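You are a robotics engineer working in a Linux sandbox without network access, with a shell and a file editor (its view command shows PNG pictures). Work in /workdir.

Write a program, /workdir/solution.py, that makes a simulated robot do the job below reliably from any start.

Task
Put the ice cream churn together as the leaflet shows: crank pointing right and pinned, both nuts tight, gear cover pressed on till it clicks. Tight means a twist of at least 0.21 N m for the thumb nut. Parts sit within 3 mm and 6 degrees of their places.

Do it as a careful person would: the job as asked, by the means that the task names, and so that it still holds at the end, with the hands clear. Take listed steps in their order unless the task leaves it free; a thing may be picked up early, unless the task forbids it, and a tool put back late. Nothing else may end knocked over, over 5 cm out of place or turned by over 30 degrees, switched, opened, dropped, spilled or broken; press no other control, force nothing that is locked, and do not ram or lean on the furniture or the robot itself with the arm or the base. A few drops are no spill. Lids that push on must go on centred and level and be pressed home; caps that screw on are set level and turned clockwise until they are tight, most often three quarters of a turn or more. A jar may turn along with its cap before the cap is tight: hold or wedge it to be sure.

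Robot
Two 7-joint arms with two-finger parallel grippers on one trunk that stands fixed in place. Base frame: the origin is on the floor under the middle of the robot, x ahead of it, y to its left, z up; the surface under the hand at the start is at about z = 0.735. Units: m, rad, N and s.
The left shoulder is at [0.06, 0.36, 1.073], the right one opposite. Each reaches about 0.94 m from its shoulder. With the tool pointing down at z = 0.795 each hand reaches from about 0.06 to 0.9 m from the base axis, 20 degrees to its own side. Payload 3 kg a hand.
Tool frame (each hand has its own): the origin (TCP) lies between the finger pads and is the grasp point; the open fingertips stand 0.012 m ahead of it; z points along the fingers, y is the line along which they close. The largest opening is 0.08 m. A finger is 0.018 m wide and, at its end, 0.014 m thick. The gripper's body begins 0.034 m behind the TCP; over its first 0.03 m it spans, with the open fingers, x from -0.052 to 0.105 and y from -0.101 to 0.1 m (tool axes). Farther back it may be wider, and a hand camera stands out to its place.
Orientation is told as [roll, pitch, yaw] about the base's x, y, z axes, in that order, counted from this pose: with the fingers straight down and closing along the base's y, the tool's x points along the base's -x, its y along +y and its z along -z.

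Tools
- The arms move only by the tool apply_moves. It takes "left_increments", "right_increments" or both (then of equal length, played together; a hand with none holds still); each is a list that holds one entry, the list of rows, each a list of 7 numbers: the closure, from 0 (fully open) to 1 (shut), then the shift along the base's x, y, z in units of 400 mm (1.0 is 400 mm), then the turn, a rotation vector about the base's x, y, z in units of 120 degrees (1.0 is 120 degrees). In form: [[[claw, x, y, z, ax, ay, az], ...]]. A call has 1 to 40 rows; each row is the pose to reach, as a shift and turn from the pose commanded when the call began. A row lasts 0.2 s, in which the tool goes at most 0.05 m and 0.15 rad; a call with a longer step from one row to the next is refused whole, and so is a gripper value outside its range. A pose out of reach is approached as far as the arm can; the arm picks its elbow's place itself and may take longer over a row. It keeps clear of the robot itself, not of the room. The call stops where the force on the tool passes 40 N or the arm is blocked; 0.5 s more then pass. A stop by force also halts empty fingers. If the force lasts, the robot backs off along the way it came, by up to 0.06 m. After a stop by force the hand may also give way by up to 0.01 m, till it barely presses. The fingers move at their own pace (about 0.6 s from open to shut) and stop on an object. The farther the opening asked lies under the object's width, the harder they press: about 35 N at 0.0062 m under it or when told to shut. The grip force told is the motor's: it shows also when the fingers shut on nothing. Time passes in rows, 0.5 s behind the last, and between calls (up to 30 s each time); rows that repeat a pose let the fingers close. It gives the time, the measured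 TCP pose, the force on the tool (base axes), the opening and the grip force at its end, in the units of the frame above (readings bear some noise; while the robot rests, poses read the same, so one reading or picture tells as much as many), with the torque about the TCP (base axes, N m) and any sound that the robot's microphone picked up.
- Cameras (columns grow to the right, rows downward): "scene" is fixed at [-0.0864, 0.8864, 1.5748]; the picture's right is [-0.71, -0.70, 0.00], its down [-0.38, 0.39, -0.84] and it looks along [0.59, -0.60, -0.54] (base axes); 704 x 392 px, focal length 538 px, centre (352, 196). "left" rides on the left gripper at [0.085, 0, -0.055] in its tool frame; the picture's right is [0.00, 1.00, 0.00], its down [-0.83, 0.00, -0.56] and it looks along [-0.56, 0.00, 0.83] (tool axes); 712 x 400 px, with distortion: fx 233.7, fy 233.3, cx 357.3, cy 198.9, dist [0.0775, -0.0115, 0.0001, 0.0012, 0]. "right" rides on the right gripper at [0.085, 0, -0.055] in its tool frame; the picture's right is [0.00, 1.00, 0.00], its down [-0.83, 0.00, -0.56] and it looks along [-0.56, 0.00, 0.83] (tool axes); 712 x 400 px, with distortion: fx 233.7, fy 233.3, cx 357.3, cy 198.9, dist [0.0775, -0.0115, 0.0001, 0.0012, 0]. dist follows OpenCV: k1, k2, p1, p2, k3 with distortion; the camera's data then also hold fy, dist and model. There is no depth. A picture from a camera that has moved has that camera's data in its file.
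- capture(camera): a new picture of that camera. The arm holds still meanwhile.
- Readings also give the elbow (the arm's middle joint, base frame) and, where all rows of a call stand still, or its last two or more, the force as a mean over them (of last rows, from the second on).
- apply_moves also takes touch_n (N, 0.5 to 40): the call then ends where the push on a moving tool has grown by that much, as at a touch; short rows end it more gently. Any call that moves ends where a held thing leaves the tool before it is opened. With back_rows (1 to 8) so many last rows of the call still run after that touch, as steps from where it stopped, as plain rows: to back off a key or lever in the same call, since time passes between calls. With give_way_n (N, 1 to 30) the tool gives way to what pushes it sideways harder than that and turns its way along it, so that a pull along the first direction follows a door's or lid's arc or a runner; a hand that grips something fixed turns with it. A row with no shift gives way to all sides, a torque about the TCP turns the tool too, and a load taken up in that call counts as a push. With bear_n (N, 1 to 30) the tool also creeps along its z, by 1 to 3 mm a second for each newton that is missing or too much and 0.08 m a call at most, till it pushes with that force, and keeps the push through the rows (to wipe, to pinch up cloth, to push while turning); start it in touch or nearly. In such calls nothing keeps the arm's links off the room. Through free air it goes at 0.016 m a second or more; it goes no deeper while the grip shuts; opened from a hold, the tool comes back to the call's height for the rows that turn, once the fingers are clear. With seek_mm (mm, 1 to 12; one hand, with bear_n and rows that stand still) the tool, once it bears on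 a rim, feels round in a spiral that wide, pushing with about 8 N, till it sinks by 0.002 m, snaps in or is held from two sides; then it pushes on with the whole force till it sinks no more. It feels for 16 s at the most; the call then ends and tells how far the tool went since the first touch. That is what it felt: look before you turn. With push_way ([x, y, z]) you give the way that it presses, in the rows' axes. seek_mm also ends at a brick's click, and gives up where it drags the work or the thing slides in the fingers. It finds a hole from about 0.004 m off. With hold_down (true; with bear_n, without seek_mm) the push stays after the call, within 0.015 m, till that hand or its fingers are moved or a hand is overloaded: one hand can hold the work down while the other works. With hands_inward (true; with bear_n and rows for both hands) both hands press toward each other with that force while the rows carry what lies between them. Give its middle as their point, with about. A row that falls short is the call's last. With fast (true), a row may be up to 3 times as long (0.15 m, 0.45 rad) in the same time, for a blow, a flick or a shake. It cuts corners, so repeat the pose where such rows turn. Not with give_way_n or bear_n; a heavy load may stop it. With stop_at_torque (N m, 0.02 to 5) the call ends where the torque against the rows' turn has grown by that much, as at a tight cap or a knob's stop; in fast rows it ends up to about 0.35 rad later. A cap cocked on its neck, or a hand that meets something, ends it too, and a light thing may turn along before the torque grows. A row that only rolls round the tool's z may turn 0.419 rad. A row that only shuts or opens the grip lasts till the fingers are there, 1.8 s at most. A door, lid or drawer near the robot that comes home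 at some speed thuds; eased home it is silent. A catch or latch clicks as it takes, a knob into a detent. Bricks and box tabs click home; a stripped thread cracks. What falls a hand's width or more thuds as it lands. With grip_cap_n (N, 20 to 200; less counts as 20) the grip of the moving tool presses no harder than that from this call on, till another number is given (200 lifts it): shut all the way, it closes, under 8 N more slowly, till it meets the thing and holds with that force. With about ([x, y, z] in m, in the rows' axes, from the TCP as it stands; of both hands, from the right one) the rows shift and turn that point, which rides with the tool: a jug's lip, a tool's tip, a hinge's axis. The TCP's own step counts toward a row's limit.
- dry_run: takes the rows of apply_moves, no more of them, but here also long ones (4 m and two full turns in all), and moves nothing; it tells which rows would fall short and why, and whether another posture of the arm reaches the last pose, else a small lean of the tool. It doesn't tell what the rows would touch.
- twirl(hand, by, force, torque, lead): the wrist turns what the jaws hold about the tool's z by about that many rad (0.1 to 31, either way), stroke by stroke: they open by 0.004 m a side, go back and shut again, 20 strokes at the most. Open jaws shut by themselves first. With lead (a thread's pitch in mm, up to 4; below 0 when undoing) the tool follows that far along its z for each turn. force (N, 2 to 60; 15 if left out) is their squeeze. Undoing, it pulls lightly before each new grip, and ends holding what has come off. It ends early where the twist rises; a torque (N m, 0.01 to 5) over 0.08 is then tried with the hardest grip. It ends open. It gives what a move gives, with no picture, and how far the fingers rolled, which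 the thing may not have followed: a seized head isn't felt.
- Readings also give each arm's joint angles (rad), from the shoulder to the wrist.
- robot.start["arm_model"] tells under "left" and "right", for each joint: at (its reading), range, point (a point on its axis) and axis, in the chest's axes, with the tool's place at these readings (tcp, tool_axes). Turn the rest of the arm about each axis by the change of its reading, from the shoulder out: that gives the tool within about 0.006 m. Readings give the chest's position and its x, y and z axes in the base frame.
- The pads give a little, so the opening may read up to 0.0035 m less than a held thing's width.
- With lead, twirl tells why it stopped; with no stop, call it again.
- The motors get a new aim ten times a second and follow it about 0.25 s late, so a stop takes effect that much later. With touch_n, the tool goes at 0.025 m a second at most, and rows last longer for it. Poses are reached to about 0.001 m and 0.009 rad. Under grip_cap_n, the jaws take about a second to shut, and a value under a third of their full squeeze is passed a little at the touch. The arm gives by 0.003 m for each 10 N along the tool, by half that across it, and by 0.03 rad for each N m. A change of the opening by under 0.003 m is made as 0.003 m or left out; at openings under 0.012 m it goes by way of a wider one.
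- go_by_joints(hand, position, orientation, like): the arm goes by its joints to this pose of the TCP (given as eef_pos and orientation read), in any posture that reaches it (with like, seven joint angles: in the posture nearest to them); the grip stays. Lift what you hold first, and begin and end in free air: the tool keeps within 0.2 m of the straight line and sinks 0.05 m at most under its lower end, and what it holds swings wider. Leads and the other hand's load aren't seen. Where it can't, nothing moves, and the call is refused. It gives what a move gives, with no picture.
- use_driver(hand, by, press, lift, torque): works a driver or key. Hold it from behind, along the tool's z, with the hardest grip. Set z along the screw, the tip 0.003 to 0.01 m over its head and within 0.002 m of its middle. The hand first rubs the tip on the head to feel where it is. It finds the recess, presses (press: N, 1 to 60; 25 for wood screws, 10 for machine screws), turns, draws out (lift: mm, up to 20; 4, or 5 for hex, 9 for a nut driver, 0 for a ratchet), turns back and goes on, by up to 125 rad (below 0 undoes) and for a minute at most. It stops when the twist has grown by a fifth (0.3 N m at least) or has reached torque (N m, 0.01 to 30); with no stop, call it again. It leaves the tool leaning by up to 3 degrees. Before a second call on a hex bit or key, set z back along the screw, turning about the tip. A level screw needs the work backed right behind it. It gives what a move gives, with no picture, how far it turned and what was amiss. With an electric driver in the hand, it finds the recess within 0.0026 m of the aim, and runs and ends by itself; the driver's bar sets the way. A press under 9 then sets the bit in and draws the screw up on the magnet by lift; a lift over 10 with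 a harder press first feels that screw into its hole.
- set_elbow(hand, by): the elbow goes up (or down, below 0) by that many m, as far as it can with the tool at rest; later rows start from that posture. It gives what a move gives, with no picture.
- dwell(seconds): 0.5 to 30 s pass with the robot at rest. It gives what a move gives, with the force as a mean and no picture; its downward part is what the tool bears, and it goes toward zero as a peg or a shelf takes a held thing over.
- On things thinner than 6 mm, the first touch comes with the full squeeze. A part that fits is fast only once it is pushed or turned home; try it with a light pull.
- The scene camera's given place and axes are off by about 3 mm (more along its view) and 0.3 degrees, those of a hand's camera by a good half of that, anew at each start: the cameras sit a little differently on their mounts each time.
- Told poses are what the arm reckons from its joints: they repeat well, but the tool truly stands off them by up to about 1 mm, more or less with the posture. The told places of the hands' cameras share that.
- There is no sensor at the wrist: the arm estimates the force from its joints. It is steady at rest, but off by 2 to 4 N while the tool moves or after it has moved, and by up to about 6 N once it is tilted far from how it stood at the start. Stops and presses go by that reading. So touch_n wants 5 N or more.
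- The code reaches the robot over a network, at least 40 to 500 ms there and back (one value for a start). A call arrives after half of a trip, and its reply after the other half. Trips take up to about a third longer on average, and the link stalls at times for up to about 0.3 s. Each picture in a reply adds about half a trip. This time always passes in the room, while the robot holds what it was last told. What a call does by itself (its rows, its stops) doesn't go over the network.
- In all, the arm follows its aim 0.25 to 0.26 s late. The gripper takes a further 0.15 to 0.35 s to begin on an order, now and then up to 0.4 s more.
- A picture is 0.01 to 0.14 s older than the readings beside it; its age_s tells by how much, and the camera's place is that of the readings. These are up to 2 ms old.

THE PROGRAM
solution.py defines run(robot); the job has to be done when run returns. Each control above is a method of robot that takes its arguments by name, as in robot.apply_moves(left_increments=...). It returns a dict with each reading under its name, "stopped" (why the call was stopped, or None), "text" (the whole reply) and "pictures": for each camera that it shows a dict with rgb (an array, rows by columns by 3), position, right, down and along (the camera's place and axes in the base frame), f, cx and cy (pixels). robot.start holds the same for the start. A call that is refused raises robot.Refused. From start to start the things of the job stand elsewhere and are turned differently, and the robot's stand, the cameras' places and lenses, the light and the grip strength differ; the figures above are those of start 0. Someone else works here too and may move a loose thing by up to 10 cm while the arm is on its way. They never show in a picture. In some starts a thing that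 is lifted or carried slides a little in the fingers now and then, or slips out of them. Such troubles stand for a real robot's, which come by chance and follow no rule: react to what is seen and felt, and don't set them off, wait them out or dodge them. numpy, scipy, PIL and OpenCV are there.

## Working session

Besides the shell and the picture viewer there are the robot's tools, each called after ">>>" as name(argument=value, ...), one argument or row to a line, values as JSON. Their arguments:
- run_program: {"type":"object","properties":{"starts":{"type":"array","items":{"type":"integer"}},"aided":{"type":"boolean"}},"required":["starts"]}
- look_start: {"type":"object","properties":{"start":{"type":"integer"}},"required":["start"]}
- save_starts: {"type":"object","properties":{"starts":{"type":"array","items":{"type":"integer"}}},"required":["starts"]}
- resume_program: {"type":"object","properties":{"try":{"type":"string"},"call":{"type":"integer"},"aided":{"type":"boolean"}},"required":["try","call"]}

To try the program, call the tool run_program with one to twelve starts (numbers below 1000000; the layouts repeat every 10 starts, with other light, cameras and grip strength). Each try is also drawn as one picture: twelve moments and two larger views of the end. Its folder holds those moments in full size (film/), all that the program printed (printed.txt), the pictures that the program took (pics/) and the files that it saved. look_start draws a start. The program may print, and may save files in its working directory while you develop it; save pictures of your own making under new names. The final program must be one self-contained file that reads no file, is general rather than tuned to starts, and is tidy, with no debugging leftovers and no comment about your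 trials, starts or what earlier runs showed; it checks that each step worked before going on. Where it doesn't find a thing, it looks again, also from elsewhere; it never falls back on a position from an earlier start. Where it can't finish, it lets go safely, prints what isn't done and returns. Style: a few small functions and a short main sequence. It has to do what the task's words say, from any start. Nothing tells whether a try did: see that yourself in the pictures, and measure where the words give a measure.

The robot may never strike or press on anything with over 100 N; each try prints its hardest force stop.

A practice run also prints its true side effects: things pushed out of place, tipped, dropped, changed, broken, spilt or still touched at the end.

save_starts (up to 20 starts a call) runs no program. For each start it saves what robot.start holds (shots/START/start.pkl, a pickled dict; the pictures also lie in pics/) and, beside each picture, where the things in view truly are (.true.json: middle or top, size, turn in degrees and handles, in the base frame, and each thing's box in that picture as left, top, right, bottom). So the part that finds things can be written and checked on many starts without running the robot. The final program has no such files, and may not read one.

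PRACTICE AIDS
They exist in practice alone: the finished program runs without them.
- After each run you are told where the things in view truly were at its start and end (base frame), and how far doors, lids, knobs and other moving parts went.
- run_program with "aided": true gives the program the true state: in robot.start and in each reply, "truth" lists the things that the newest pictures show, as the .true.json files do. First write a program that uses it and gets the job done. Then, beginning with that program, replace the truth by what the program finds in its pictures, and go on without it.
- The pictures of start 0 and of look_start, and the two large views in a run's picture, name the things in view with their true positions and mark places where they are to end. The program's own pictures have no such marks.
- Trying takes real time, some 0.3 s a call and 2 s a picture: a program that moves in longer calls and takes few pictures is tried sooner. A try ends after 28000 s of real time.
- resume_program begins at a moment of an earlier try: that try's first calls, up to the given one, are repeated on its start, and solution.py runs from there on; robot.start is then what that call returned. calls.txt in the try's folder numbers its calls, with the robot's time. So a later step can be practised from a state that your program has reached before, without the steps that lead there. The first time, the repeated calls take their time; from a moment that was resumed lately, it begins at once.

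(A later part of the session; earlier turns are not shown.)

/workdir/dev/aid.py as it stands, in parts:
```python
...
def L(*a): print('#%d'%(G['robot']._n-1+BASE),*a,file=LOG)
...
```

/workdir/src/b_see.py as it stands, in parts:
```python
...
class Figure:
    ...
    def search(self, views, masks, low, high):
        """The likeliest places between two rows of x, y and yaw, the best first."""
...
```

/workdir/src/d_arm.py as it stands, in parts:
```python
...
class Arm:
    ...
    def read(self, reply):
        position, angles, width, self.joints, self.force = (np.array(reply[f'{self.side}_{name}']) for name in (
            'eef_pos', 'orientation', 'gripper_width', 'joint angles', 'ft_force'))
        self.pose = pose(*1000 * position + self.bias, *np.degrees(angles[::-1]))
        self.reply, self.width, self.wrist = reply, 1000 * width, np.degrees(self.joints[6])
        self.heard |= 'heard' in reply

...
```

>>> run_program(
  starts=[90,91,94,95,200,202,203,206],
  aided=true,
)

```text
start 90: the program crashed; ended at 1180 s after 479 calls; force stops 0; side effects: none; picture: runs/055_start90/film.png
truly, at the start (base frame, m): churn tub middle [0.758, 0.097, 0.809], turned -91.0 degrees; cream can middle [0.848, 0.311, 0.784], turned -89.0 degrees; churn dasher middle [0.842, 0.416, 0.799], turned -92.0 degrees; can lid middle [0.733, 0.288, 0.746], turned -98.0 degrees; freezer pack middle [0.764, 0.411, 0.79], turned -91.0 degrees; freezer pack middle [0.691, 0.479, 0.79], turned -79.0 degrees; gear frame middle [0.888, -0.18, 0.745], turned -83.0 degrees; drive gear middle [0.749, -0.131, 0.748], turned -114.0 degrees; churn crank middle [0.679, -0.13, 0.747], turned -90.0 degrees; crank pin middle [0.625, -0.065, 0.753], turned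 -90.0 degrees; thumb nut middle [0.584, 0.264, 0.744], turned -58.0 degrees; thumb nut middle [0.608, 0.167, 0.744], turned -79.0 degrees; gear cover middle [0.714, -0.258, 0.747], turned -123.0 degrees
truly, at the end (base frame, m): churn tub middle [0.68, 0.059, 0.809], turned -78.0 degrees; cream can middle [0.967, 0.077, 0.773], turned -136.0 degrees; churn dasher middle [0.842, 0.416, 0.799], turned -92.0 degrees; can lid middle [0.709, 0.296, 0.746], turned -89.0 degrees; freezer pack middle [0.764, 0.411, 0.79], turned -91.0 degrees; freezer pack middle [0.691, 0.479, 0.79], turned -79.0 degrees; gear frame middle [0.888, -0.18, 0.745], turned -83.0 degrees; drive gear middle [0.749, -0.131, 0.748], turned -114.0 degrees; churn crank middle [0.679, -0.13, 0.747], turned -90.0 degrees; crank pin middle [0.625, -0.065, 0.753], turned -90.0 degrees; thumb nut middle [0.584, 0.264, 0.744], turned -58.0 degrees; thumb nut middle [0.608, 0.167, 0.744], turned -79.0 degrees; gear cover middle [0.714, -0.258, 0.747], turned -123.0 degrees; leaflet middle [1.076, 0.206, 0.868], turned -74.0 degrees
can: staged 1
can: staged 2
can: no way to get at the can
can: no way to get at the can
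can: no way to get at the can
can: no way to get at the can
dev stop: no way to get at the can

start 91: the program ran to its end; ended at 711 s after 363 calls; force stops 0; side effects: none; picture: runs/055_start91/film.png
truly, at the start (base frame, m): churn tub middle [0.803, 0.095, 0.809], turned -94.0 degrees; cream can middle [0.873, 0.312, 0.784], turned -98.0 degrees; churn dasher middle [0.848, 0.432, 0.799], turned -117.0 degrees; can lid middle [0.719, 0.303, 0.746], turned -73.0 degrees; freezer pack middle [0.723, 0.439, 0.79], turned -95.0 degrees; freezer pack middle [0.605, 0.427, 0.79], turned -92.0 degrees; gear frame middle [0.873, -0.204, 0.745], turned -87.0 degrees; drive gear middle [0.719, -0.26, 0.748], turned -81.0 degrees; churn crank middle [0.719, -0.149, 0.747], turned -70.0 degrees; crank pin middle [0.625, -0.065, 0.753], turned -90.0 degrees; thumb nut middle [0.62, 0.324, 0.744], turned -102.0 degrees; thumb nut middle [0.588, 0.141, 0.744], turned -73.0 degrees; gear cover middle [0.652, -0.286, 0.747], turned -57.0 degrees
truly, at the end (base frame, m): churn tub middle [0.726, 0.083, 0.809], turned -90.0 degrees; cream can middle [0.727, 0.083, 0.798], turned -108.0 degrees; churn dasher middle [0.848, 0.432, 0.799], turned -117.0 degrees; can lid middle [0.712, 0.307, 0.746], turned -69.0 degrees; freezer pack middle [0.723, 0.439, 0.79], turned -95.0 degrees; freezer pack middle [0.605, 0.427, 0.79], turned -92.0 degrees; gear frame middle [0.873, -0.204, 0.745], turned -87.0 degrees; drive gear middle [0.719, -0.26, 0.748], turned -81.0 degrees; churn crank middle [0.719, -0.149, 0.747], turned -70.0 degrees; crank pin middle [0.625, -0.065, 0.753], turned -90.0 degrees; thumb nut middle [0.62, 0.324, 0.744],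 turned -102.0 degrees; thumb nut middle [0.588, 0.141, 0.744], turned -73.0 degrees; gear cover middle [0.652, -0.286, 0.747], turned -57.0 degrees
can: something has been moved
can: stopped in row 5 (left hand): the held thing left the tool; the commanded pose is now the measured one
can: staged 1
can: staged 2
can: the can does not lie as planned
can: the can does not lie as planned
can: the can does not lie as planned

start 94: the program ran to its end; ended at 434 s after 186 calls; force stops 0; side effects: none; picture: runs/055_start94/film.png
truly, at the start (base frame, m): churn tub middle [0.759, 0.11, 0.809], turned -93.0 degrees; cream can middle [0.874, 0.291, 0.784], turned -111.0 degrees; churn dasher middle [0.864, 0.406, 0.799], turned -97.0 degrees; can lid middle [0.723, 0.325, 0.746], turned -97.0 degrees; freezer pack middle [0.745, 0.451, 0.79], turned -94.0 degrees; freezer pack middle [0.641, 0.463, 0.79], turned -65.0 degrees; gear frame middle [0.86, -0.161, 0.745], turned -103.0 degrees; drive gear middle [0.706, -0.281, 0.748], turned -108.0 degrees; churn crank middle [0.621, -0.136, 0.747], turned -88.0 degrees; crank pin middle [0.625, -0.065, 0.753], turned -90.0 degrees; thumb nut middle [0.603, 0.309, 0.744], turned -89.0 degrees; thumb nut middle [0.602, 0.237, 0.744], turned -81.0 degrees; gear cover middle [0.62, -0.256, 0.747], turned -70.0 degrees
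truly, at the end (base frame, m): churn tub middle [0.724, 0.084, 0.809], turned -90.0 degrees; cream can middle [0.725, 0.084, 0.798], turned -94.0 degrees; churn dasher middle [0.886, 0.403, 0.799], turned -105.0 degrees; can lid middle [0.723, 0.326, 0.746], turned -95.0 degrees; freezer pack middle [0.795, 0.453, 0.758], turned -94.0 degrees; freezer pack middle [0.637, 0.464, 0.79], turned -67.0 degrees; gear frame middle [0.86, -0.161, 0.745], turned -103.0 degrees; drive gear middle [0.706, -0.281, 0.748], turned -108.0 degrees; churn crank middle [0.621, -0.136, 0.747], turned -88.0 degrees; crank pin middle [0.625, -0.065, 0.753], turned -90.0 degrees; thumb nut middle [0.603, 0.309, 0.744], turned -89.0 degrees; thumb nut middle [0.602, 0.237, 0.744], turned -81.0 degrees; gear cover middle [0.62, -0.256, 0.747], turned -70.0 degrees
can: staged 1
can: staged 2

start 95: the program ran to its end; ended at 511 s after 246 calls; force stops 0; side effects: none; picture: runs/055_start95/film.png
truly, at the start (base frame, m): churn tub middle [0.776, 0.085, 0.809], turned -92.0 degrees; cream can middle [0.859, 0.271, 0.784], turned -111.0 degrees; churn dasher middle [0.967, 0.362, 0.799], turned -79.0 degrees; can lid middle [0.73, 0.304, 0.746], turned -69.0 degrees; freezer pack middle [0.768, 0.451, 0.79], turned -91.0 degrees; freezer pack middle [0.685, 0.481, 0.79], turned -75.0 degrees; gear frame middle [0.839, -0.173, 0.745], turned -86.0 degrees; drive gear middle [0.716, -0.247, 0.748], turned -98.0 degrees; churn crank middle [0.633, -0.142, 0.747], turned -75.0 degrees; crank pin middle [0.625, -0.065, 0.753], turned -90.0 degrees; thumb nut middle [0.63, 0.305, 0.744], turned -71.0 degrees; thumb nut middle [0.633, 0.139, 0.744], turned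 -112.0 degrees; gear cover middle [0.611, -0.279, 0.747], turned -124.0 degrees
truly, at the end (base frame, m): churn tub middle [0.725, 0.088, 0.809], turned -86.0 degrees; cream can middle [0.724, 0.087, 0.798], turned 3.0 degrees; churn dasher middle [0.967, 0.362, 0.799], turned -79.0 degrees; can lid middle [0.73, 0.304, 0.746], turned -69.0 degrees; freezer pack middle [0.768, 0.451, 0.79], turned -91.0 degrees; freezer pack middle [0.685, 0.48, 0.79], turned -75.0 degrees; gear frame middle [0.839, -0.173, 0.745], turned -86.0 degrees; drive gear middle [0.716, -0.247, 0.748], turned -98.0 degrees; churn crank middle [0.633, -0.142, 0.747], turned -75.0 degrees; crank pin middle [0.625, -0.065, 0.753], turned -90.0 degrees; thumb nut middle [0.63, 0.305, 0.744], turned -71.0 degrees; thumb nut middle [0.627, 0.199, 0.744], turned -114.0 degrees; gear cover middle [0.611, -0.279, 0.747], turned -124.0 degrees
can: staged 1
can: staged 2

start 200: the program ran to its end; ended at 295 s after 130 calls; force stops 0; side effects: none; picture: runs/055_start200/film.png
truly, at the start (base frame, m): churn tub middle [0.758, 0.097, 0.809], turned -91.0 degrees; cream can middle [0.848, 0.311, 0.784], turned -89.0 degrees; churn dasher middle [0.842, 0.416, 0.799], turned -92.0 degrees; can lid middle [0.733, 0.288, 0.746], turned -98.0 degrees; freezer pack middle [0.764, 0.411, 0.79], turned -91.0 degrees; freezer pack middle [0.691, 0.479, 0.79], turned -79.0 degrees; gear frame middle [0.888, -0.18, 0.745], turned -83.0 degrees; drive gear middle [0.749, -0.131, 0.748], turned -114.0 degrees; churn crank middle [0.679, -0.13, 0.747], turned -90.0 degrees; crank pin middle [0.625, -0.065, 0.753], turned -90.0 degrees; thumb nut middle [0.584, 0.264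, 0.744], turned -58.0 degrees; thumb nut middle [0.608, 0.167, 0.744], turned -79.0 degrees; gear cover middle [0.714, -0.258, 0.747], turned -123.0 degrees
truly, at the end (base frame, m): churn tub middle [0.722, 0.088, 0.809], turned -87.0 degrees; cream can middle [0.722, 0.087, 0.798], turned -102.0 degrees; churn dasher middle [0.842, 0.416, 0.799], turned -92.0 degrees; can lid middle [0.733, 0.288, 0.746], turned -98.0 degrees; freezer pack middle [0.764, 0.411, 0.79], turned -91.0 degrees; freezer pack middle [0.691, 0.479, 0.79], turned -79.0 degrees; gear frame middle [0.888, -0.18, 0.745], turned -83.0 degrees; drive gear middle [0.749, -0.131, 0.748], turned -114.0 degrees; churn crank middle [0.679, -0.13, 0.747], turned -90.0 degrees; crank pin middle [0.625, -0.065, 0.753], turned -90.0 degrees; thumb nut middle [0.584, 0.264, 0.744], turned -58.0 degrees; thumb nut middle [0.608, 0.167, 0.744], turned -79.0 degrees; gear cover middle [0.714, -0.258, 0.747], turned -123.0 degrees
can: staged 1
can: staged 2

start 202: the program ran to its end; ended at 575 s after 251 calls; force stops 0; side effects: none; picture: runs/055_start202/film.png
truly, at the start (base frame, m): churn tub middle [0.826, 0.109, 0.809], turned -95.0 degrees; cream can middle [0.848, 0.301, 0.784], turned -90.0 degrees; churn dasher middle [0.842, 0.451, 0.799], turned -92.0 degrees; can lid middle [0.745, 0.285, 0.746], turned -90.0 degrees; freezer pack middle [0.762, 0.405, 0.79], turned -92.0 degrees; freezer pack middle [0.68, 0.405, 0.79], turned -91.0 degrees; gear frame middle [0.872, -0.189, 0.745], turned -72.0 degrees; drive gear middle [0.716, -0.272, 0.748], turned -94.0 degrees; churn crank middle [0.677, -0.15, 0.747], turned -107.0 degrees; crank pin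 middle [0.625, -0.065, 0.753], turned -90.0 degrees; thumb nut middle [0.589, 0.329, 0.744], turned -111.0 degrees; thumb nut middle [0.642, 0.127, 0.744], turned -63.0 degrees; gear cover middle [0.641, -0.278, 0.747], turned -60.0 degrees
truly, at the end (base frame, m): churn tub middle [0.657, 0.082, 0.809], turned -90.0 degrees; cream can middle [0.656, 0.082, 0.798], turned 88.0 degrees; churn dasher middle [0.85, 0.444, 0.799], turned -111.0 degrees; can lid middle [0.745, 0.285, 0.746], turned -90.0 degrees; freezer pack middle [0.762, 0.405, 0.79], turned -92.0 degrees; freezer pack middle [0.68, 0.405, 0.79], turned -91.0 degrees; gear frame middle [0.872, -0.189, 0.745], turned -72.0 degrees; drive gear middle [0.716, -0.272, 0.748], turned -94.0 degrees; churn crank middle [0.677, -0.15, 0.747], turned -107.0 degrees; crank pin middle [0.625, -0.065, 0.753], turned -90.0 degrees; thumb nut middle [0.589, 0.329, 0.744], turned -111.0 degrees; thumb nut middle [0.624, 0.224, 0.744], turned -45.0 degrees; gear cover middle [0.641, -0.278, 0.747], turned -60.0 degrees
can: something has been moved
can: staged 1
can: staged 2

start 203: the program ran to its end; ended at 566 s after 248 calls; force stops 0; side effects: none; picture: runs/055_start203/film.png
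truly, at the start (base frame, m): churn tub middle [0.811, 0.107, 0.809], turned -87.0 degrees; cream can middle [0.849, 0.307, 0.784], turned -103.0 degrees; churn dasher middle [0.838, 0.414, 0.799], turned -94.0 degrees; can lid middle [0.733, 0.304, 0.746], turned -111.0 degrees; freezer pack middle [0.752, 0.45, 0.79], turned -101.0 degrees; freezer pack middle [0.608, 0.426, 0.79], turned -87.0 degrees; gear frame middle [0.894, -0.142, 0.745], turned -85.0 degrees; drive gear middle [0.707, -0.264, 0.748], turned -77.0 degrees; churn crank middle [0.723, -0.138, 0.747], turned -108.0 degrees; crank pin middle [0.625, -0.065, 0.753], turned -90.0 degrees; thumb nut middle [0.574, 0.191, 0.744], turned -96.0 degrees; thumb nut middle [0.68, 0.179, 0.744], turned -118.0 degrees; gear cover middle [0.6, -0.22, 0.747], turned -59.0 degrees
truly, at the end (base frame, m): churn tub middle [0.726, 0.08, 0.809], turned -93.0 degrees; cream can middle [0.726, 0.08, 0.798], turned 56.0 degrees; churn dasher middle [0.838, 0.414, 0.799], turned -94.0 degrees; can lid middle [0.733, 0.304, 0.746], turned -111.0 degrees; freezer pack middle [0.725, 0.527, 0.79], turned -90.0 degrees; freezer pack middle [0.608, 0.426, 0.79], turned -87.0 degrees; gear frame middle [0.894, -0.142, 0.745], turned -85.0 degrees; drive gear middle [0.707, -0.264, 0.748], turned -77.0 degrees; churn crank middle [0.723, -0.138, 0.747], turned -108.0 degrees; crank pin middle [0.625, -0.065, 0.753], turned -90.0 degrees; thumb nut middle [0.574, 0.191, 0.744], turned -96.0 degrees; thumb nut middle [0.651, 0.226, 0.744], turned -98.0 degrees; gear cover middle [0.6, -0.22, 0.747], turned -59.0 degrees
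can: staged 1
can: staged 2

start 206: the program ran to its end; ended at 451 s after 199 calls; force stops 0; side effects: none; picture: runs/055_start206/film.png
truly, at the start (base frame, m): churn tub middle [0.794, 0.099, 0.809], turned -77.0 degrees; cream can middle [0.848, 0.31, 0.784], turned -78.0 degrees; churn dasher middle [0.852, 0.445, 0.799], turned -87.0 degrees; can lid middle [0.741, 0.308, 0.746], turned -86.0 degrees; freezer pack middle [0.732, 0.433, 0.79], turned -92.0 degrees; freezer pack middle [0.626, 0.418, 0.79], turned -97.0 degrees; gear frame middle [0.864, -0.181, 0.745], turned -88.0 degrees; drive gear middle [0.737, -0.299, 0.748], turned -65.0 degrees; churn crank middle [0.716, -0.099, 0.747], turned -93.0 degrees; crank pin middle [0.625, -0.065, 0.753], turned -90.0 degrees; thumb nut middle [0.578, 0.266, 0.744], turned -108.0 degrees; thumb nut middle [0.602, 0.158, 0.744], turned -118.0 degrees; gear cover middle [0.613, -0.209, 0.747], turned -77.0 degrees
truly, at the end (base frame, m): churn tub middle [0.725, 0.082, 0.809], turned -90.0 degrees; cream can middle [0.725, 0.082, 0.798], turned 99.0 degrees; churn dasher middle [0.857, 0.486, 0.799], turned -123.0 degrees; can lid middle [0.741, 0.308, 0.746], turned -86.0 degrees; freezer pack middle [0.731, 0.434, 0.79], turned -92.0 degrees; freezer pack middle [0.626, 0.418, 0.79], turned -97.0 degrees; gear frame middle [0.864, -0.181, 0.745], turned -88.0 degrees; drive gear middle [0.737, -0.299, 0.748], turned -65.0 degrees; churn crank middle [0.716, -0.099, 0.747], turned -93.0 degrees; crank pin middle [0.625, -0.065, 0.753], turned -90.0 degrees; thumb nut middle [0.578, 0.266, 0.744], turned -108.0 degrees; thumb nut middle [0.602, 0.158, 0.744], turned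 -118.0 degrees; gear cover middle [0.613, -0.209, 0.747], turned -77.0 degrees
can: staged 1
can: staged 2
```

```bash
cd /workdir; for s in 90 91 94; do echo "##### $s"; awk '/===== can/{p=1} p' runs/055_start$s/log.txt | grep -E 'STAGED|RECOVER|find|take|PUT|SHOVE|DRAG|PULL|CHECK|LEAN|left the|blocked|=====|reach' | cut -c1-170 | head -60; done
```

```text
##### 90
#31 ===== can t=87 cpu 57
#31 take can left (847.6 311.1 823.0 -29.0 -6.0 0.0) -> (723.0 87.0 837.0 -41.5 -6.0 0.0) cpu 59
#44 STAGED DROP can (816.5 254.9 988.0 -32.1 -6.0 -0.1) up 165
#45 RECOVER staged 1
#57 find can wide (827.4 253.0 784.0) yaw 37 tilt 0 
#69 find can near (827.5 253.0 784.0) yaw 28 tilt 0 true-est (-0.5 0.0 -0.0) yaw 0 tilt 0/0
#69 take can left (827.5 253.0 823.0 12.7 0.0 0.0) -> (723.2 86.8 837.0 -41.5 0.0 0.0) cpu 75
#81 STAGED DROP can (814.2 232.1 988.0 5.9 -0.0 0.0) up 165
#82 RECOVER staged 2
#97 find can wide (939.3 72.4 772.7) yaw -49 tilt 90 
#108 find can near (939.6 71.4 772.7) yaw -48 tilt 90 true-est (-1.6 0.6 0.3) yaw 0 tilt 90/90
#120 PULLED (723.2 86.8 735.0 3.5 0.0 0.0) [('left', '(596.4 3.0 912.3 -56.4 0.1 0.1)')]
#129 find tub wide (668.9 53.5 809.2) yaw 4 tilt 0 true-est (0.1 -0.5 -0.2) yaw -1 tilt 0/0
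#129 SHOVE can (939.6 71.4 772.7) yaw -48 tilt 90
#135   DRAGGED left (905.2 116.7 818.7 -60.2 -48.3 0.4) -> (826.8 191.1 771.9 -60.1 -47.2 0.0) F (4.4 -3.5 9.6)
#148 find can near LOST
#158 find can wide (939.1 70.8 772.7) yaw -49 tilt 90 
#169 find can near (939.5 70.1 772.7) yaw -48 tilt 90 true-est (-1.5 0.9 0.3) yaw 0 tilt 90/90
#169 SHOVE can (939.5 70.0 772.7) yaw -48 tilt 90
#175   DRAGGED left (904.8 115.4 819.5 -60.1 -48.3 0.7) -> (825.9 190.0 772.5 -59.9 -47.3 0.3) F (3.3 -3.5 7.8)
#188 find can near LOST
#198 find can wide (939.4 70.2 772.7) yaw -49 tilt 90 
#209 find can near (939.5 69.6 772.7) yaw -48 tilt 90 true-est (-0.5 0.4 0.3) yaw 0 tilt 90/90
#209 SHOVE can (939.5 69.7 772.7) yaw -48 tilt 90
#215   DRAGGED left (904.6 114.9 819.4 -60.5 -48.1 0.8) -> (825.6 189.3 772.5 -60.5 -47.1 0.5) F (3.6 -3.2 9.8)
#228 find can near LOST
#231 CHECK lost ['can', 'lid']
#238 find can wide (939.3 69.8 772.7) yaw -48 tilt 90 
#238 find lid wide (709.4 296.1 746.0) yaw 139 tilt 0 
#249 find can near (939.8 69.6 772.7) yaw -48 tilt 90 true-est (-0.8 0.4 0.3) yaw 0 tilt 90/90
#261 find lid near (709.3 296.7 746.0) yaw 87 tilt 0 true-est (-0.3 -0.7 -0.0) yaw 0 tilt 0/0
#261 SHOVE can (939.7 69.6 772.7) yaw -48 tilt 90
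#267   DRAGGED left (904.5 115.6 818.0 -60.3 -48.4 1.0) -> (825.6 190.2 772.6 -60.3 -47.2 0.6) F (4.8 -2.7 8.9)
#280 find can near LOST
#292 find can wide (939.5 68.9 772.7) yaw -48 tilt 90 
#303 find can near (939.6 69.2 772.7) yaw -49 tilt 90 true-est (-0.6 -0.2 0.3) yaw 0 tilt 90/90
#303 SHOVE can (939.6 69.2 772.7) yaw -49 tilt 90
#309   DRAGGED left (905.6 115.7 817.1 -60.2 -48.4 0.6) -> (826.4 189.4 771.7 -60.1 -47.2 0.2) F (4.1 -3.9 10.7)
#322 find can near LOST
#332 find can wide (940.6 68.6 772.7) yaw -49 tilt 90 
#343 find can near (941.1 67.9 772.7) yaw -48 tilt 90 true-est (-1.1 0.1 0.3) yaw 0 tilt 90/90
#343 SHOVE can (941.2 67.9 772.7) yaw -48 tilt 90
#349     l (869.7 178.5 806.4 -30.0 -37.4 0.4) F (1.5 -0.6 0.9) w2.0 the arm was blocked (forearm on something out {'the left forearm leant on something, up to 46 N': '',
#349   DRAGGED left (905.4 107.8 822.5 -30.1 -36.7 0.1) -> (869.7 178.5 806.4 -30.0 -37.4 0.4) F (1.5 -0.6 0.9)
#362 find can near LOST
#372 find can wide (948.5 67.6 772.7) yaw -48 tilt 90 
#383 find can near (948.7 67.2 772.7) yaw -48 tilt 90 true-est (-0.7 -0.2 0.3) yaw 0 tilt 90/90
#383 SHOVE can (948.9 67.0 772.7) yaw -48 tilt 90
#389     l (875.5 143.5 813.6 -30.0 -37.2 0.3) F (1.0 -0.5 2.3) w2.3 the arm was blocked (forearm on something out {'the left forearm leant on something, up to 32 N': '',
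#389   DRAGGED left (912.8 107.4 822.1 -30.0 -36.7 0.2) -> (875.5 143.5 813.6 -30.0 -37.2 0.3) F (1.0 -0.5 2.3)
#402 find can near LOST
#405 CHECK lost ['tub', 'can']
#412 find tub wide (679.3 59.0 809.2) yaw 12 tilt 0 true-est (0.7 0.0 -0.2) yaw 0 tilt 0/0
#412 find can wide (967.3 77.1 772.7) yaw -46 tilt 90 
#422 find can near (967.7 76.3 772.7) yaw -46 tilt 90 true-est (-0.7 0.7 0.3) yaw 0 tilt 90/90
#422 RECOVER no way to get at the can
#431 find can wide (967.2 76.9 772.7) yaw -46 tilt 90 
#441 find can near (968.2 76.2 772.7) yaw -46 tilt 90 true-est (-1.2 0.8 0.3) yaw 0 tilt 90/90
#441 RECOVER no way to get at the can
#450 find can wide (967.3 77.0 772.7) yaw -46 tilt 90 
##### 91
#31 ===== can t=77 cpu 54
#31 take can left (872.1 310.7 823.0 4.9 -12.0 0.0) -> (724.9 84.1 836.9 -44.9 -12.0 0.0) cpu 56
#37 CHECK lost ['can']
#37 RECOVER something has been moved
#47 find can wide (809.6 295.3 784.0) yaw 42 tilt 0 
#59 find can near (809.2 295.7 784.0) yaw -44 tilt 0 true-est (0.8 0.3 -0.0) yaw 0 tilt 0/0
#59 take can left (809.2 295.7 823.0 0.9 0.0 0.0) -> (725.3 83.6 837.0 -44.9 0.0 0.0) cpu 71
#69     l (809.2 295.6 847.6 0.8 0.0 0.1) F (1.1 0.0 -0.9) w64.7 the held thing left the tool 
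#69 RECOVER stopped in row 5 (left hand): the held thing left the tool; the commanded pose is now the measured one
#81 find can wide (804.4 297.8 784.0) yaw -165 tilt 0 
#93 find can near (804.7 298.0 784.0) yaw -37 tilt 0 true-est (0.3 0.0 -0.0) yaw 0 tilt 0/0
#93 take can left (804.7 298.0 823.0 -7.5 0.0 0.0) -> (725.3 83.6 837.0 -44.9 0.0 0.0) cpu 87
#105 STAGED DROP can (793.4 267.2 988.0 -12.8 -0.0 -0.0) up 165
#106 RECOVER staged 1
#118 find can wide (786.5 211.7 772.7) yaw -134 tilt 90 
#129 find can near (786.4 211.7 772.7) yaw -136 tilt 90 true-est (0.6 0.3 0.3) yaw 0 tilt 90/90
#129 SHOVE can (786.3 211.7 772.7) yaw -135 tilt 90
#136   DRAGGED left (804.0 226.0 822.1 -150.0 0.1 0.0) -> (852.5 274.9 822.1 -150.1 0.0 0.0) F (-1.7 -3.6 9.5)
#149 find can near (835.2 261.6 772.7) yaw -135 tilt 90 true-est (0.8 0.4 0.3) yaw 0 tilt 90/90
#149 take can left (809.6 236.3 780.7 -135.3 0.0 0.0) -> (675.0 661.0 780.7 90.0 0.0 0.0) cpu 115
#160 PUT DOWN can (675.0 661.0 780.7) tilt 0
#164 STAGED DROP can (715.8 532.2 945.7 21.7 0.0 0.0) up 165
#165 RECOVER staged 2
#179 find can wide (707.8 562.6 772.7) yaw 28 tilt 90 
#193 find can near (708.4 563.3 772.7) yaw 28 tilt 90 true-est (-0.4 0.7 0.3) yaw 0 tilt 90/90
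#193 take can left (740.4 580.3 780.7 28.1 0.0 0.0) -> (675.0 661.0 780.7 90.0 0.0 0.0) cpu 131
#199 RECOVER the can does not lie as planned
#209 find can wide (708.1 562.7 772.7) yaw 28 tilt 90 
#221 find can near (707.7 563.0 772.7) yaw 28 tilt 90 true-est (0.3 1.0 0.3) yaw 0 tilt 90/90
#221 take can left (739.5 580.0 780.7 28.1 0.0 0.0) -> (675.0 661.0 780.7 90.0 0.0 0.0) cpu 146
#231 PUT DOWN can (675.0 661.0 780.7) tilt 0
#251 find can near (675.8 623.1 772.7) yaw 90 tilt 90 true-est (0.2 0.9 0.3) yaw 0 tilt 90/90
#251 take can left (676.1 661.1 774.9 89.6 42.0 -0.0) -> (672.8 625.0 822.0 -0.0 -48.0 0.0) cpu 152
#257 RECOVER the can does not lie as planned
#267 find can wide (676.6 624.1 772.7) yaw 89 tilt 90 
#279 find can near (675.7 623.3 772.7) yaw 90 tilt 90 true-est (0.3 0.7 0.3) yaw 0 tilt 90/90
#279 take can left (676.0 661.3 774.9 89.5 42.0 -0.0) -> (672.8 625.0 822.0 -0.0 -48.0 0.0) cpu 166
#285 RECOVER the can does not lie as planned
#297 find can wide (675.9 623.4 772.7) yaw 89 tilt 90 
#309 find can near (675.6 623.3 772.7) yaw 89 tilt 90 true-est (0.4 0.7 0.3) yaw 0 tilt 90/90
#309 take can left (675.9 661.3 774.9 89.6 42.0 -0.0) -> (672.8 625.0 822.0 -0.0 -48.0 0.0) cpu 180
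#319 PUT DOWN can (672.8 625.0 822.0) tilt 48
#338 find can near (675.5 625.2 784.0) yaw 75 tilt 0 true-est (0.5 0.8 -0.0) yaw 0 tilt 0/0
#338 take can left (675.5 625.2 823.0 29.7 0.0 0.0) -> (725.3 83.6 837.0 -44.9 0.0 0.0) cpu 186
##### 94
#31 ===== can t=85 cpu 56
#31 take can left (873.7 291.0 823.0 24.0 -12.0 0.0) -> (723.8 85.0 836.9 -45.0 -12.0 0.0) cpu 57
#43 STAGED DROP can (858.6 270.3 988.0 17.0 -12.0 0.1) up 165
#44 RECOVER staged 1
#57 find can wide (740.1 260.2 772.7) yaw -160 tilt 90 
#69 find can near (740.1 260.0 772.7) yaw -160 tilt 90 true-est (-0.1 0.0 0.3) yaw 0 tilt 90/90
#69 take can left (774.0 272.1 780.7 19.8 0.0 0.0) -> (675.0 589.0 780.7 -90.0 0.0 0.0) cpu 74
#79 PUT DOWN can (675.0 589.0 780.7) tilt 0
#82 STAGED DROP can (724.5 430.5 945.7 -35.3 0.0 0.0) up 165
#83 RECOVER staged 2
#88 CHECK lost ['can', 'dasher', 'pack']
#97 find pack wide (794.7 452.3 758.2) yaw -4 tilt 90 
#97 find dasher wide (886.4 402.9 798.0) yaw 75 tilt 0 
#97 find can wide (677.2 373.1 772.7) yaw -141 tilt 90 
#109 find pack near (794.4 452.3 758.2) yaw -4 tilt 90 true-est (0.6 0.7 -0.2) yaw 0 tilt 90/90
#119 find dasher near (886.1 403.1 798.0) yaw 75 tilt 0 true-est (-0.1 -0.1 1.0) yaw -0 tilt 0/0
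#130 find can near (677.7 372.9 772.7) yaw -141 tilt 90 true-est (-0.7 0.1 0.3) yaw 0 tilt 90/90
#130 take can left (645.0 346.6 778.0 -141.2 48.0 0.0) -> (670.4 622.3 826.0 30.0 -42.0 -0.0) cpu 128
#141 PUT DOWN can (670.4 622.3 826.0) tilt 42
#161 find can near (674.7 624.9 784.0) yaw 142 tilt 0 true-est (-0.7 0.1 -0.0) yaw 0 tilt 0/0
#161 take can left (674.7 624.9 823.0 21.5 0.0 0.0) -> (724.2 84.6 837.0 -45.0 0.0 0.0) cpu 134
```

```bash
cd /workdir && awk 'length>125{print FILENAME":"FNR": "$0}' src/*.py; grep -n -B3 -A1 'does not lie' runs/055_start91/log.txt | cut -c1-160; grep -n 'leant' runs/055_start90/log.txt | cut -c1-420
```

```text
src/b_see.py:243:         shown = np.array([(normals[pick] @ way).clip(0) * ~shape.hides(skin[pick], 1e3 * way @ tip[:3, :3]) for way in self.ways])
src/b_see.py:255:         """For rows of x, y and yaw: how well the open pixels suit the figure (1 at best), and how many views of it they make."""
src/b_see.py:276:         seen = [(mask[view.pixels(spots)], view.likeness[self.main][view.pixels(spots)]) for view, (_, mask) in zip(views, masks)]
src/c_parts.py:44:     Box('hand', (30, 54), (-18, 18), (44, 83)), Tube('hand', 0, 48, (110, 200)), Box('hand', (-40, 40), (-90, 90), (110, 170)))
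src/e_plan.py:128:             puts.append((stances + costs[:, None, None] + bool(pitch) + 2 * bool(tilt), picks.setdefault((pitch, roll), stances)))
src/e_plan.py:181:         touching = [np.isfinite(near.query(points + share * shift, distance_upper_bound=4)[0]).sum() for share in (0, 0.3, 0.6, 1)]
src/e_plan.py:225:         twist = abs(lever[0] * shift[1] - lever[1] * shift[0] - 60 ** 2 * turn) - 0.2 * lever @ shift  # the grip takes little
src/g_job.py:205:         ways = [(cost, one, way) for one in (part, *neighbours) for cost, *way in drags(self.arms, bench.obstacles(one), one)]
52-#193 take can left (740.4 580.3 780.7 28.1 0.0 0.0) -> (675.0 661.0 780.7 90.0 0.0 0.0) cpu 131
53-#196   meas can q0.45 d (0.0 0.3 0.7 -0.0) true-est (-1.0 0.1 0.3) yaw 0 tilt 90/90
54-#199   meas can q0.32 d (0.0 -0.3 -0.3 0.0) true-est (-0.9 0.4 0.3) yaw 0 tilt 90/90
55:#199 RECOVER the can does not lie as planned
56-#209 find can wide (708.1 562.7 772.7) yaw 28 tilt 90 
--
65-#251 take can left (676.1 661.1 774.9 89.6 42.0 -0.0) -> (672.8 625.0 822.0 -0.0 -48.0 0.0) cpu 152
66-#254   meas can q0.44 d (0.0 -0.1 -0.9 -0.0) true-est (0.1 1.7 0.3) yaw 0 tilt 90/90
67-#257   meas can q0.34 d (0.0 -0.1 0.8 -0.0) true-est (0.1 0.9 0.3) yaw 0 tilt 90/90
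68:#257 RECOVER the can does not lie as planned
69-#267 find can wide (676.6 624.1 772.7) yaw 89 tilt 90 
--
71-#279 take can left (676.0 661.3 774.9 89.5 42.0 -0.0) -> (672.8 625.0 822.0 -0.0 -48.0 0.0) cpu 166
72-#282   meas can q0.45 d (0.0 -0.2 -1.1 0.0) true-est (0.2 1.8 0.3) yaw 0 tilt 90/90
73-#285   meas can q0.34 d (0.0 -0.1 1.3 -0.0) true-est (-0.0 0.5 0.3) yaw 0 tilt 90/90
74:#285 RECOVER the can does not lie as planned
75-#294 UNTWIST right (-0.9 -0.6 0.8 2.5 0.4 1.1 -0.4)
81:#349     l (869.7 178.5 806.4 -30.0 -37.4 0.4) F (1.5 -0.6 0.9) w2.0 the arm was blocked (forearm on something out {'the left forearm leant on something, up to 46 N': '', 'hardest press of base, trunk or arm so far': '46 N'}
83:#350     l (869.0 180.2 833.5 -30.0 -37.2 0.4) F (0.7 -0.3 1.7) w2.0  {'the left forearm leant on something, up to 13 N': '', 'hardest press of base, trunk or arm so far': '46 N'}
117:#389     l (875.5 143.5 813.6 -30.0 -37.2 0.3) F (1.0 -0.5 2.3) w2.3 the arm was blocked (forearm on something out {'the left forearm leant on something, up to 32 N': '', 'hardest press of base, trunk or arm so far': '46 N'}
119:#390     l (875.4 145.8 840.5 -30.0 -37.0 0.4) F (0.8 -0.6 3.0) w2.3  {'the left forearm leant on something, up to 15 N': '', 'hardest press of base, trunk or arm so far': '46 N'}
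```

```bash
cd /workdir && python - <<'EOF'
import glob,re,numpy as np
for d in sorted(glob.glob('runs/0[45]*')):
    if d<'runs/048': continue
    try: L=open(d+'/log.txt').read().split('\n')
    except Exception: continue
    for i,l in enumerate(L):
        m=re.search(r'SHOVE (\w+) \((\S+) (\S+) (\S+)\) yaw (\S+) tilt (\S+)',l)
        if not m: continue
        dr=next((re.search(r'DRAGGED (\w+) \((.*?)\) -> \((.*?)\)',x) for x in L[i:i+6] if 'DRAGGED' in x),None)
        nx=next((re.search(r'find \w+ \w+ \((\S+) (\S+)',x) for x in L[i+1:i+30] if re.search('find %s \\w+ \\('%m[1],x)),None)
        if not dr or not nx: continue
        a,b=(np.array(dr[k].split(),float) for k in (2,3)); s=(b-a)[:2]; mv=np.array([float(nx[1])-float(m[2]),float(nx[2])-float(m[3])])
        head=np.degrees(np.arctan2(s[1],s[0]))
        print(d[5:],m[1],'tilt',m[6],'lean %3.0f'%a[4],'head-handyaw %4.0f'%((head-a[3]+180)%360-180),'head-axis %3.0f'%((head-float(m[5])+90)%180-90),'len %3.0f'%np.linalg.norm(s),'moved %3.0f'%(mv@s/np.linalg.norm(s)),'sank %.0f'%(a[2]-b[2]))
EOF
```

```text
048_start52 pack tilt 90 lean -36 head-handyaw -180 head-axis   2 len 109 moved 109 sank -0
049_start65 nut tilt 90 lean   0 head-handyaw   76 head-axis -21 len 109 moved  22 sank 27
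049_start69 pack tilt 90 lean  -0 head-handyaw  119 head-axis  82 len 110 moved 110 sank 0
049_start69 pack tilt 90 lean -12 head-handyaw  150 head-axis  21 len  68 moved  69 sank 0
049_start69 pack tilt 90 lean -36 head-handyaw  180 head-axis  -1 len 110 moved 110 sank 0
051_start70 pack tilt 90 lean -24 head-handyaw  150 head-axis -27 len 109 moved 109 sank -0
051_start72 nut tilt 90 lean   0 head-handyaw   90 head-axis  -1 len 109 moved 109 sank 0
051_start73 frame tilt 0 lean -24 head-handyaw -150 head-axis -62 len  66 moved  66 sank 0
051_start75 pin tilt 90 lean  48 head-handyaw   15 head-axis  38 len  36 moved  -1 sank 11
051_start75 pin tilt 90 lean  48 head-handyaw   17 head-axis  41 len  35 moved   0 sank 11
051_start75 pin tilt 90 lean  48 head-handyaw   16 head-axis  41 len  35 moved  -0 sank 11
051_start75 pin tilt 90 lean  48 head-handyaw   16 head-axis  42 len  34 moved   0 sank 14
051_start75 pin tilt 90 lean  48 head-handyaw   15 head-axis  40 len  35 moved  -0 sank 12
051_start75 pin tilt 90 lean  48 head-handyaw   15 head-axis  41 len  35 moved  -0 sank 11
051_start75 pin tilt 90 lean  48 head-handyaw   15 head-axis  40 len  36 moved  -1 sank 12
051_start75 pin tilt 90 lean  48 head-handyaw   16 head-axis  37 len  35 moved   0 sank 14
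051_start75 pin tilt 90 lean  48 head-handyaw   14 head-axis  39 len  35 moved  -1 sank 14
051_start75 pin tilt 90 lean  48 head-handyaw   16 head-axis  41 len  36 moved  -1 sank 13
051_start75 pin tilt 90 lean  48 head-handyaw    1 head-axis  26 len  36 moved   0 sank 11
051_start75 pin tilt 90 lean  49 head-handyaw    1 head-axis  28 len  36 moved  -0 sank 10
051_start75 pin tilt 90 lean  48 head-handyaw    2 head-axis  31 len  36 moved  -0 sank 11
051_start75 pin tilt 90 lean  48 head-handyaw    1 head-axis  28 len  35 moved   0 sank 12
051_start75 pin tilt 90 lean  48 head-handyaw    0 head-axis  26 len  36 moved  -0 sank 10
051_start75 pin tilt 90 lean  48 head-handyaw    1 head-axis  29 len  36 moved   0 sank 10
051_start75 pin tilt 90 lean  48 head-handyaw    1 head-axis  29 len  35 moved   2 sank 13
051_start75 pin tilt 90 lean  48 head-handyaw    2 head-axis  32 len  35 moved   1 sank 11
051_start76 pack tilt 90 lean -24 head-handyaw  150 head-axis -32 len 109 moved 109 sank 0
051_start76 pack tilt 90 lean -12 head-handyaw   89 head-axis -48 len 110 moved 110 sank 1
051_start77 can tilt 90 lean -36 head-handyaw   90 head-axis   7 len 110 moved  97 sank 10
051_start77 can tilt 90 lean -48 head-handyaw  120 head-axis  54 len  35 moved  15 sank 4
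051_start77 can tilt 90 lean  12 head-handyaw    1 head-axis  86 len  36 moved  13 sank 4
051_start77 can tilt 90 lean  -0 head-handyaw  -15 head-axis  70 len  34 moved  19 sank 0
051_start77 can tilt 90 lean  12 head-handyaw  166 head-axis  41 len  35 moved  27 sank -1
051_start77 can tilt 90 lean  12 head-handyaw -121 head-axis  83 len  35 moved  21 sank 1
051_start77 can tilt 90 lean -24 head-handyaw   72 head-axis -83 len  34 moved  14 sank 0
051_start77 can tilt 90 lean -24 head-handyaw  -31 head-axis -67 len  36 moved  18 sank 0
051_start77 can tilt 90 lean -24 head-handyaw   88 head-axis -68 len  34 moved  20 sank 0
051_start77 can tilt 90 lean -12 head-handyaw  -76 head-axis -52 len  35 moved  43 sank 0
051_start77 can tilt 90 lean -36 head-handyaw  148 head-axis -67 len  35 moved  21 sank 3
051_start77 can tilt 90 lean -24 head-handyaw   72 head-axis -84 len  34 moved  17 sank 0
051_start77 can tilt 90 lean -12 head-handyaw  -76 head-axis -53 len  35 moved  24 sank 0
051_start77 can tilt 90 lean -24 head-handyaw  135 head-axis -52 len  34 moved  24 sank 0
051_start77 can tilt 90 lean -24 head-handyaw  -31 head-axis -68 len  35 moved  14 sank 1
051_start77 can tilt 90 lean -24 head-handyaw   89 head-axis -68 len  35 moved  17 sank 0
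051_start77 can tilt 90 lean -24 head-handyaw  -30 head-axis -67 len  36 moved  21 sank 0
051_start77 can tilt 90 lean -24 head-handyaw   88 head-axis -68 len  34 moved  20 sank 0
051_start77 can tilt 90 lean -24 head-handyaw  -16 head-axis -52 len  35 moved  39 sank -0
051_start78 frame tilt 0 lean -24 head-handyaw -119 head-axis -87 len  69 moved  29 sank 2
051_start79 pack tilt 90 lean   0 head-handyaw  164 head-axis  -5 len 108 moved 110 sank 0
053_start85 crank tilt 180 lean -24 head-handyaw  103 head-axis -71 len  30 moved  24 sank 0
053_start87 crank tilt 90 lean -25 head-handyaw  150 head-axis -54 len 105 moved  29 sank 43
053_start89 crank tilt 0 lean  -0 head-handyaw -165 head-axis -73 len 106 moved 108 sank -0
054_start93 can tilt 90 lean -36 head-handyaw   90 head-axis  -2 len  70 moved  66 sank 0
054_start99 can tilt 90 lean  -0 head-handyaw  150 head-axis   1 len 108 moved 109 sank -0
055_start202 can tilt 90 lean -36 head-handyaw  151 head-axis  -0 len 110 moved  67 sank 55
055_start90 can tilt 90 lean -48 head-handyaw -163 head-axis   4 len 108 moved  -0 sank 47
055_start90 can tilt 90 lean -48 head-handyaw -163 head-axis   5 len 109 moved   0 sank 47
055_start90 can tilt 90 lean -48 head-handyaw -163 head-axis   5 len 109 moved   0 sank 47
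055_start90 can tilt 90 lean -48 head-handyaw -163 head-axis   5 len 109 moved  -0 sank 45
055_start90 can tilt 90 lean -48 head-handyaw -163 head-axis   6 len 108 moved  -1 sank 45
055_start90 can tilt 90 lean -37 head-handyaw  147 head-axis -15 len  79 moved  -4 sank 16
055_start91 can tilt 90 lean   0 head-handyaw -165 head-axis   0 len  69 moved  70 sank 0
055_start95 can tilt 90 lean  -0 head-handyaw  -15 head-axis  -4 len  69 moved  67 sank 1
```

```bash
cd /workdir; ls; ls src dev runs | head -150; wc -l src/*.py
```

```text
dev
pics
runs
shots
solution.py
src
start0
states
dev:
aid.py
base0.py
base1.py
bundle.py
c1.py
cal.py
camtools.py
cl.py
drop.py
ed.py
exp.py
f1.py
h1.py
h2.py
h3.py
ls.py
ls2.py
lv.py
map.py
mc.py
mcl.py
mk.sh
mont.py
near.py
off.py
p1.py
p2.py
res.sh
sc.py
shapes0.py
shots.py
slips.py
st.py
sum.py
sv.py
t1.py
t2.py
t3.py
t4.py
t5.py
t6.py
t7.py
t8.py
tail.sh
tr.py
vt.py
wf.pkl
wf.py
x1.py

runs:
002_start1
003_start8
004_start8
005_start8
006_start2
007_start0
008_start0
008_start1
008_start10
008_start2
010_start0
011_start0
012_start0
013_start0
014_start0
015_start4
016_start4
017_start4
018_start4
019_start4
020_start40
020_start41
020_start42
020_start43
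020_start44
020_start45
020_start46
020_start47
020_start48
020_start49
021_start4
022_start4
023_start4
024_start4
025_start0
025_start1
025_start2
025_start3
025_start5
026_start4
027_start4
028_start4
029_start4
030_start4
031_start4
032_start4
033_start1
033_start3
033_start5
034_start5
035_start5
036_start5
037_start5
038_start18
038_start6
038_start7
038_start9
039_start7
040_start18
041_start1
041_start12
041_start3
041_start5
042_start3
043_start20
043_start21
043_start23
043_start24
043_start26
043_start27
044_start23
045_start3
046_start3
047_start50
047_start51
047_start52
047_start53
047_start54
047_start55
047_start56
047_start57
047_start58
047_start59
048_start52
049_start60
049_start61
049_start62
049_start63
049_start64
049_start65
049_start66
049_start67
049_start68
049_start69
050_start66
051_start70
051_start71
051_start72
  196 src/a_geom.py
  281 src/b_see.py
  175 src/c_parts.py
  168 src/d_arm.py
  228 src/e_plan.py
  168 src/f_bench.py
  412 src/g_job.py
 1628 total
```

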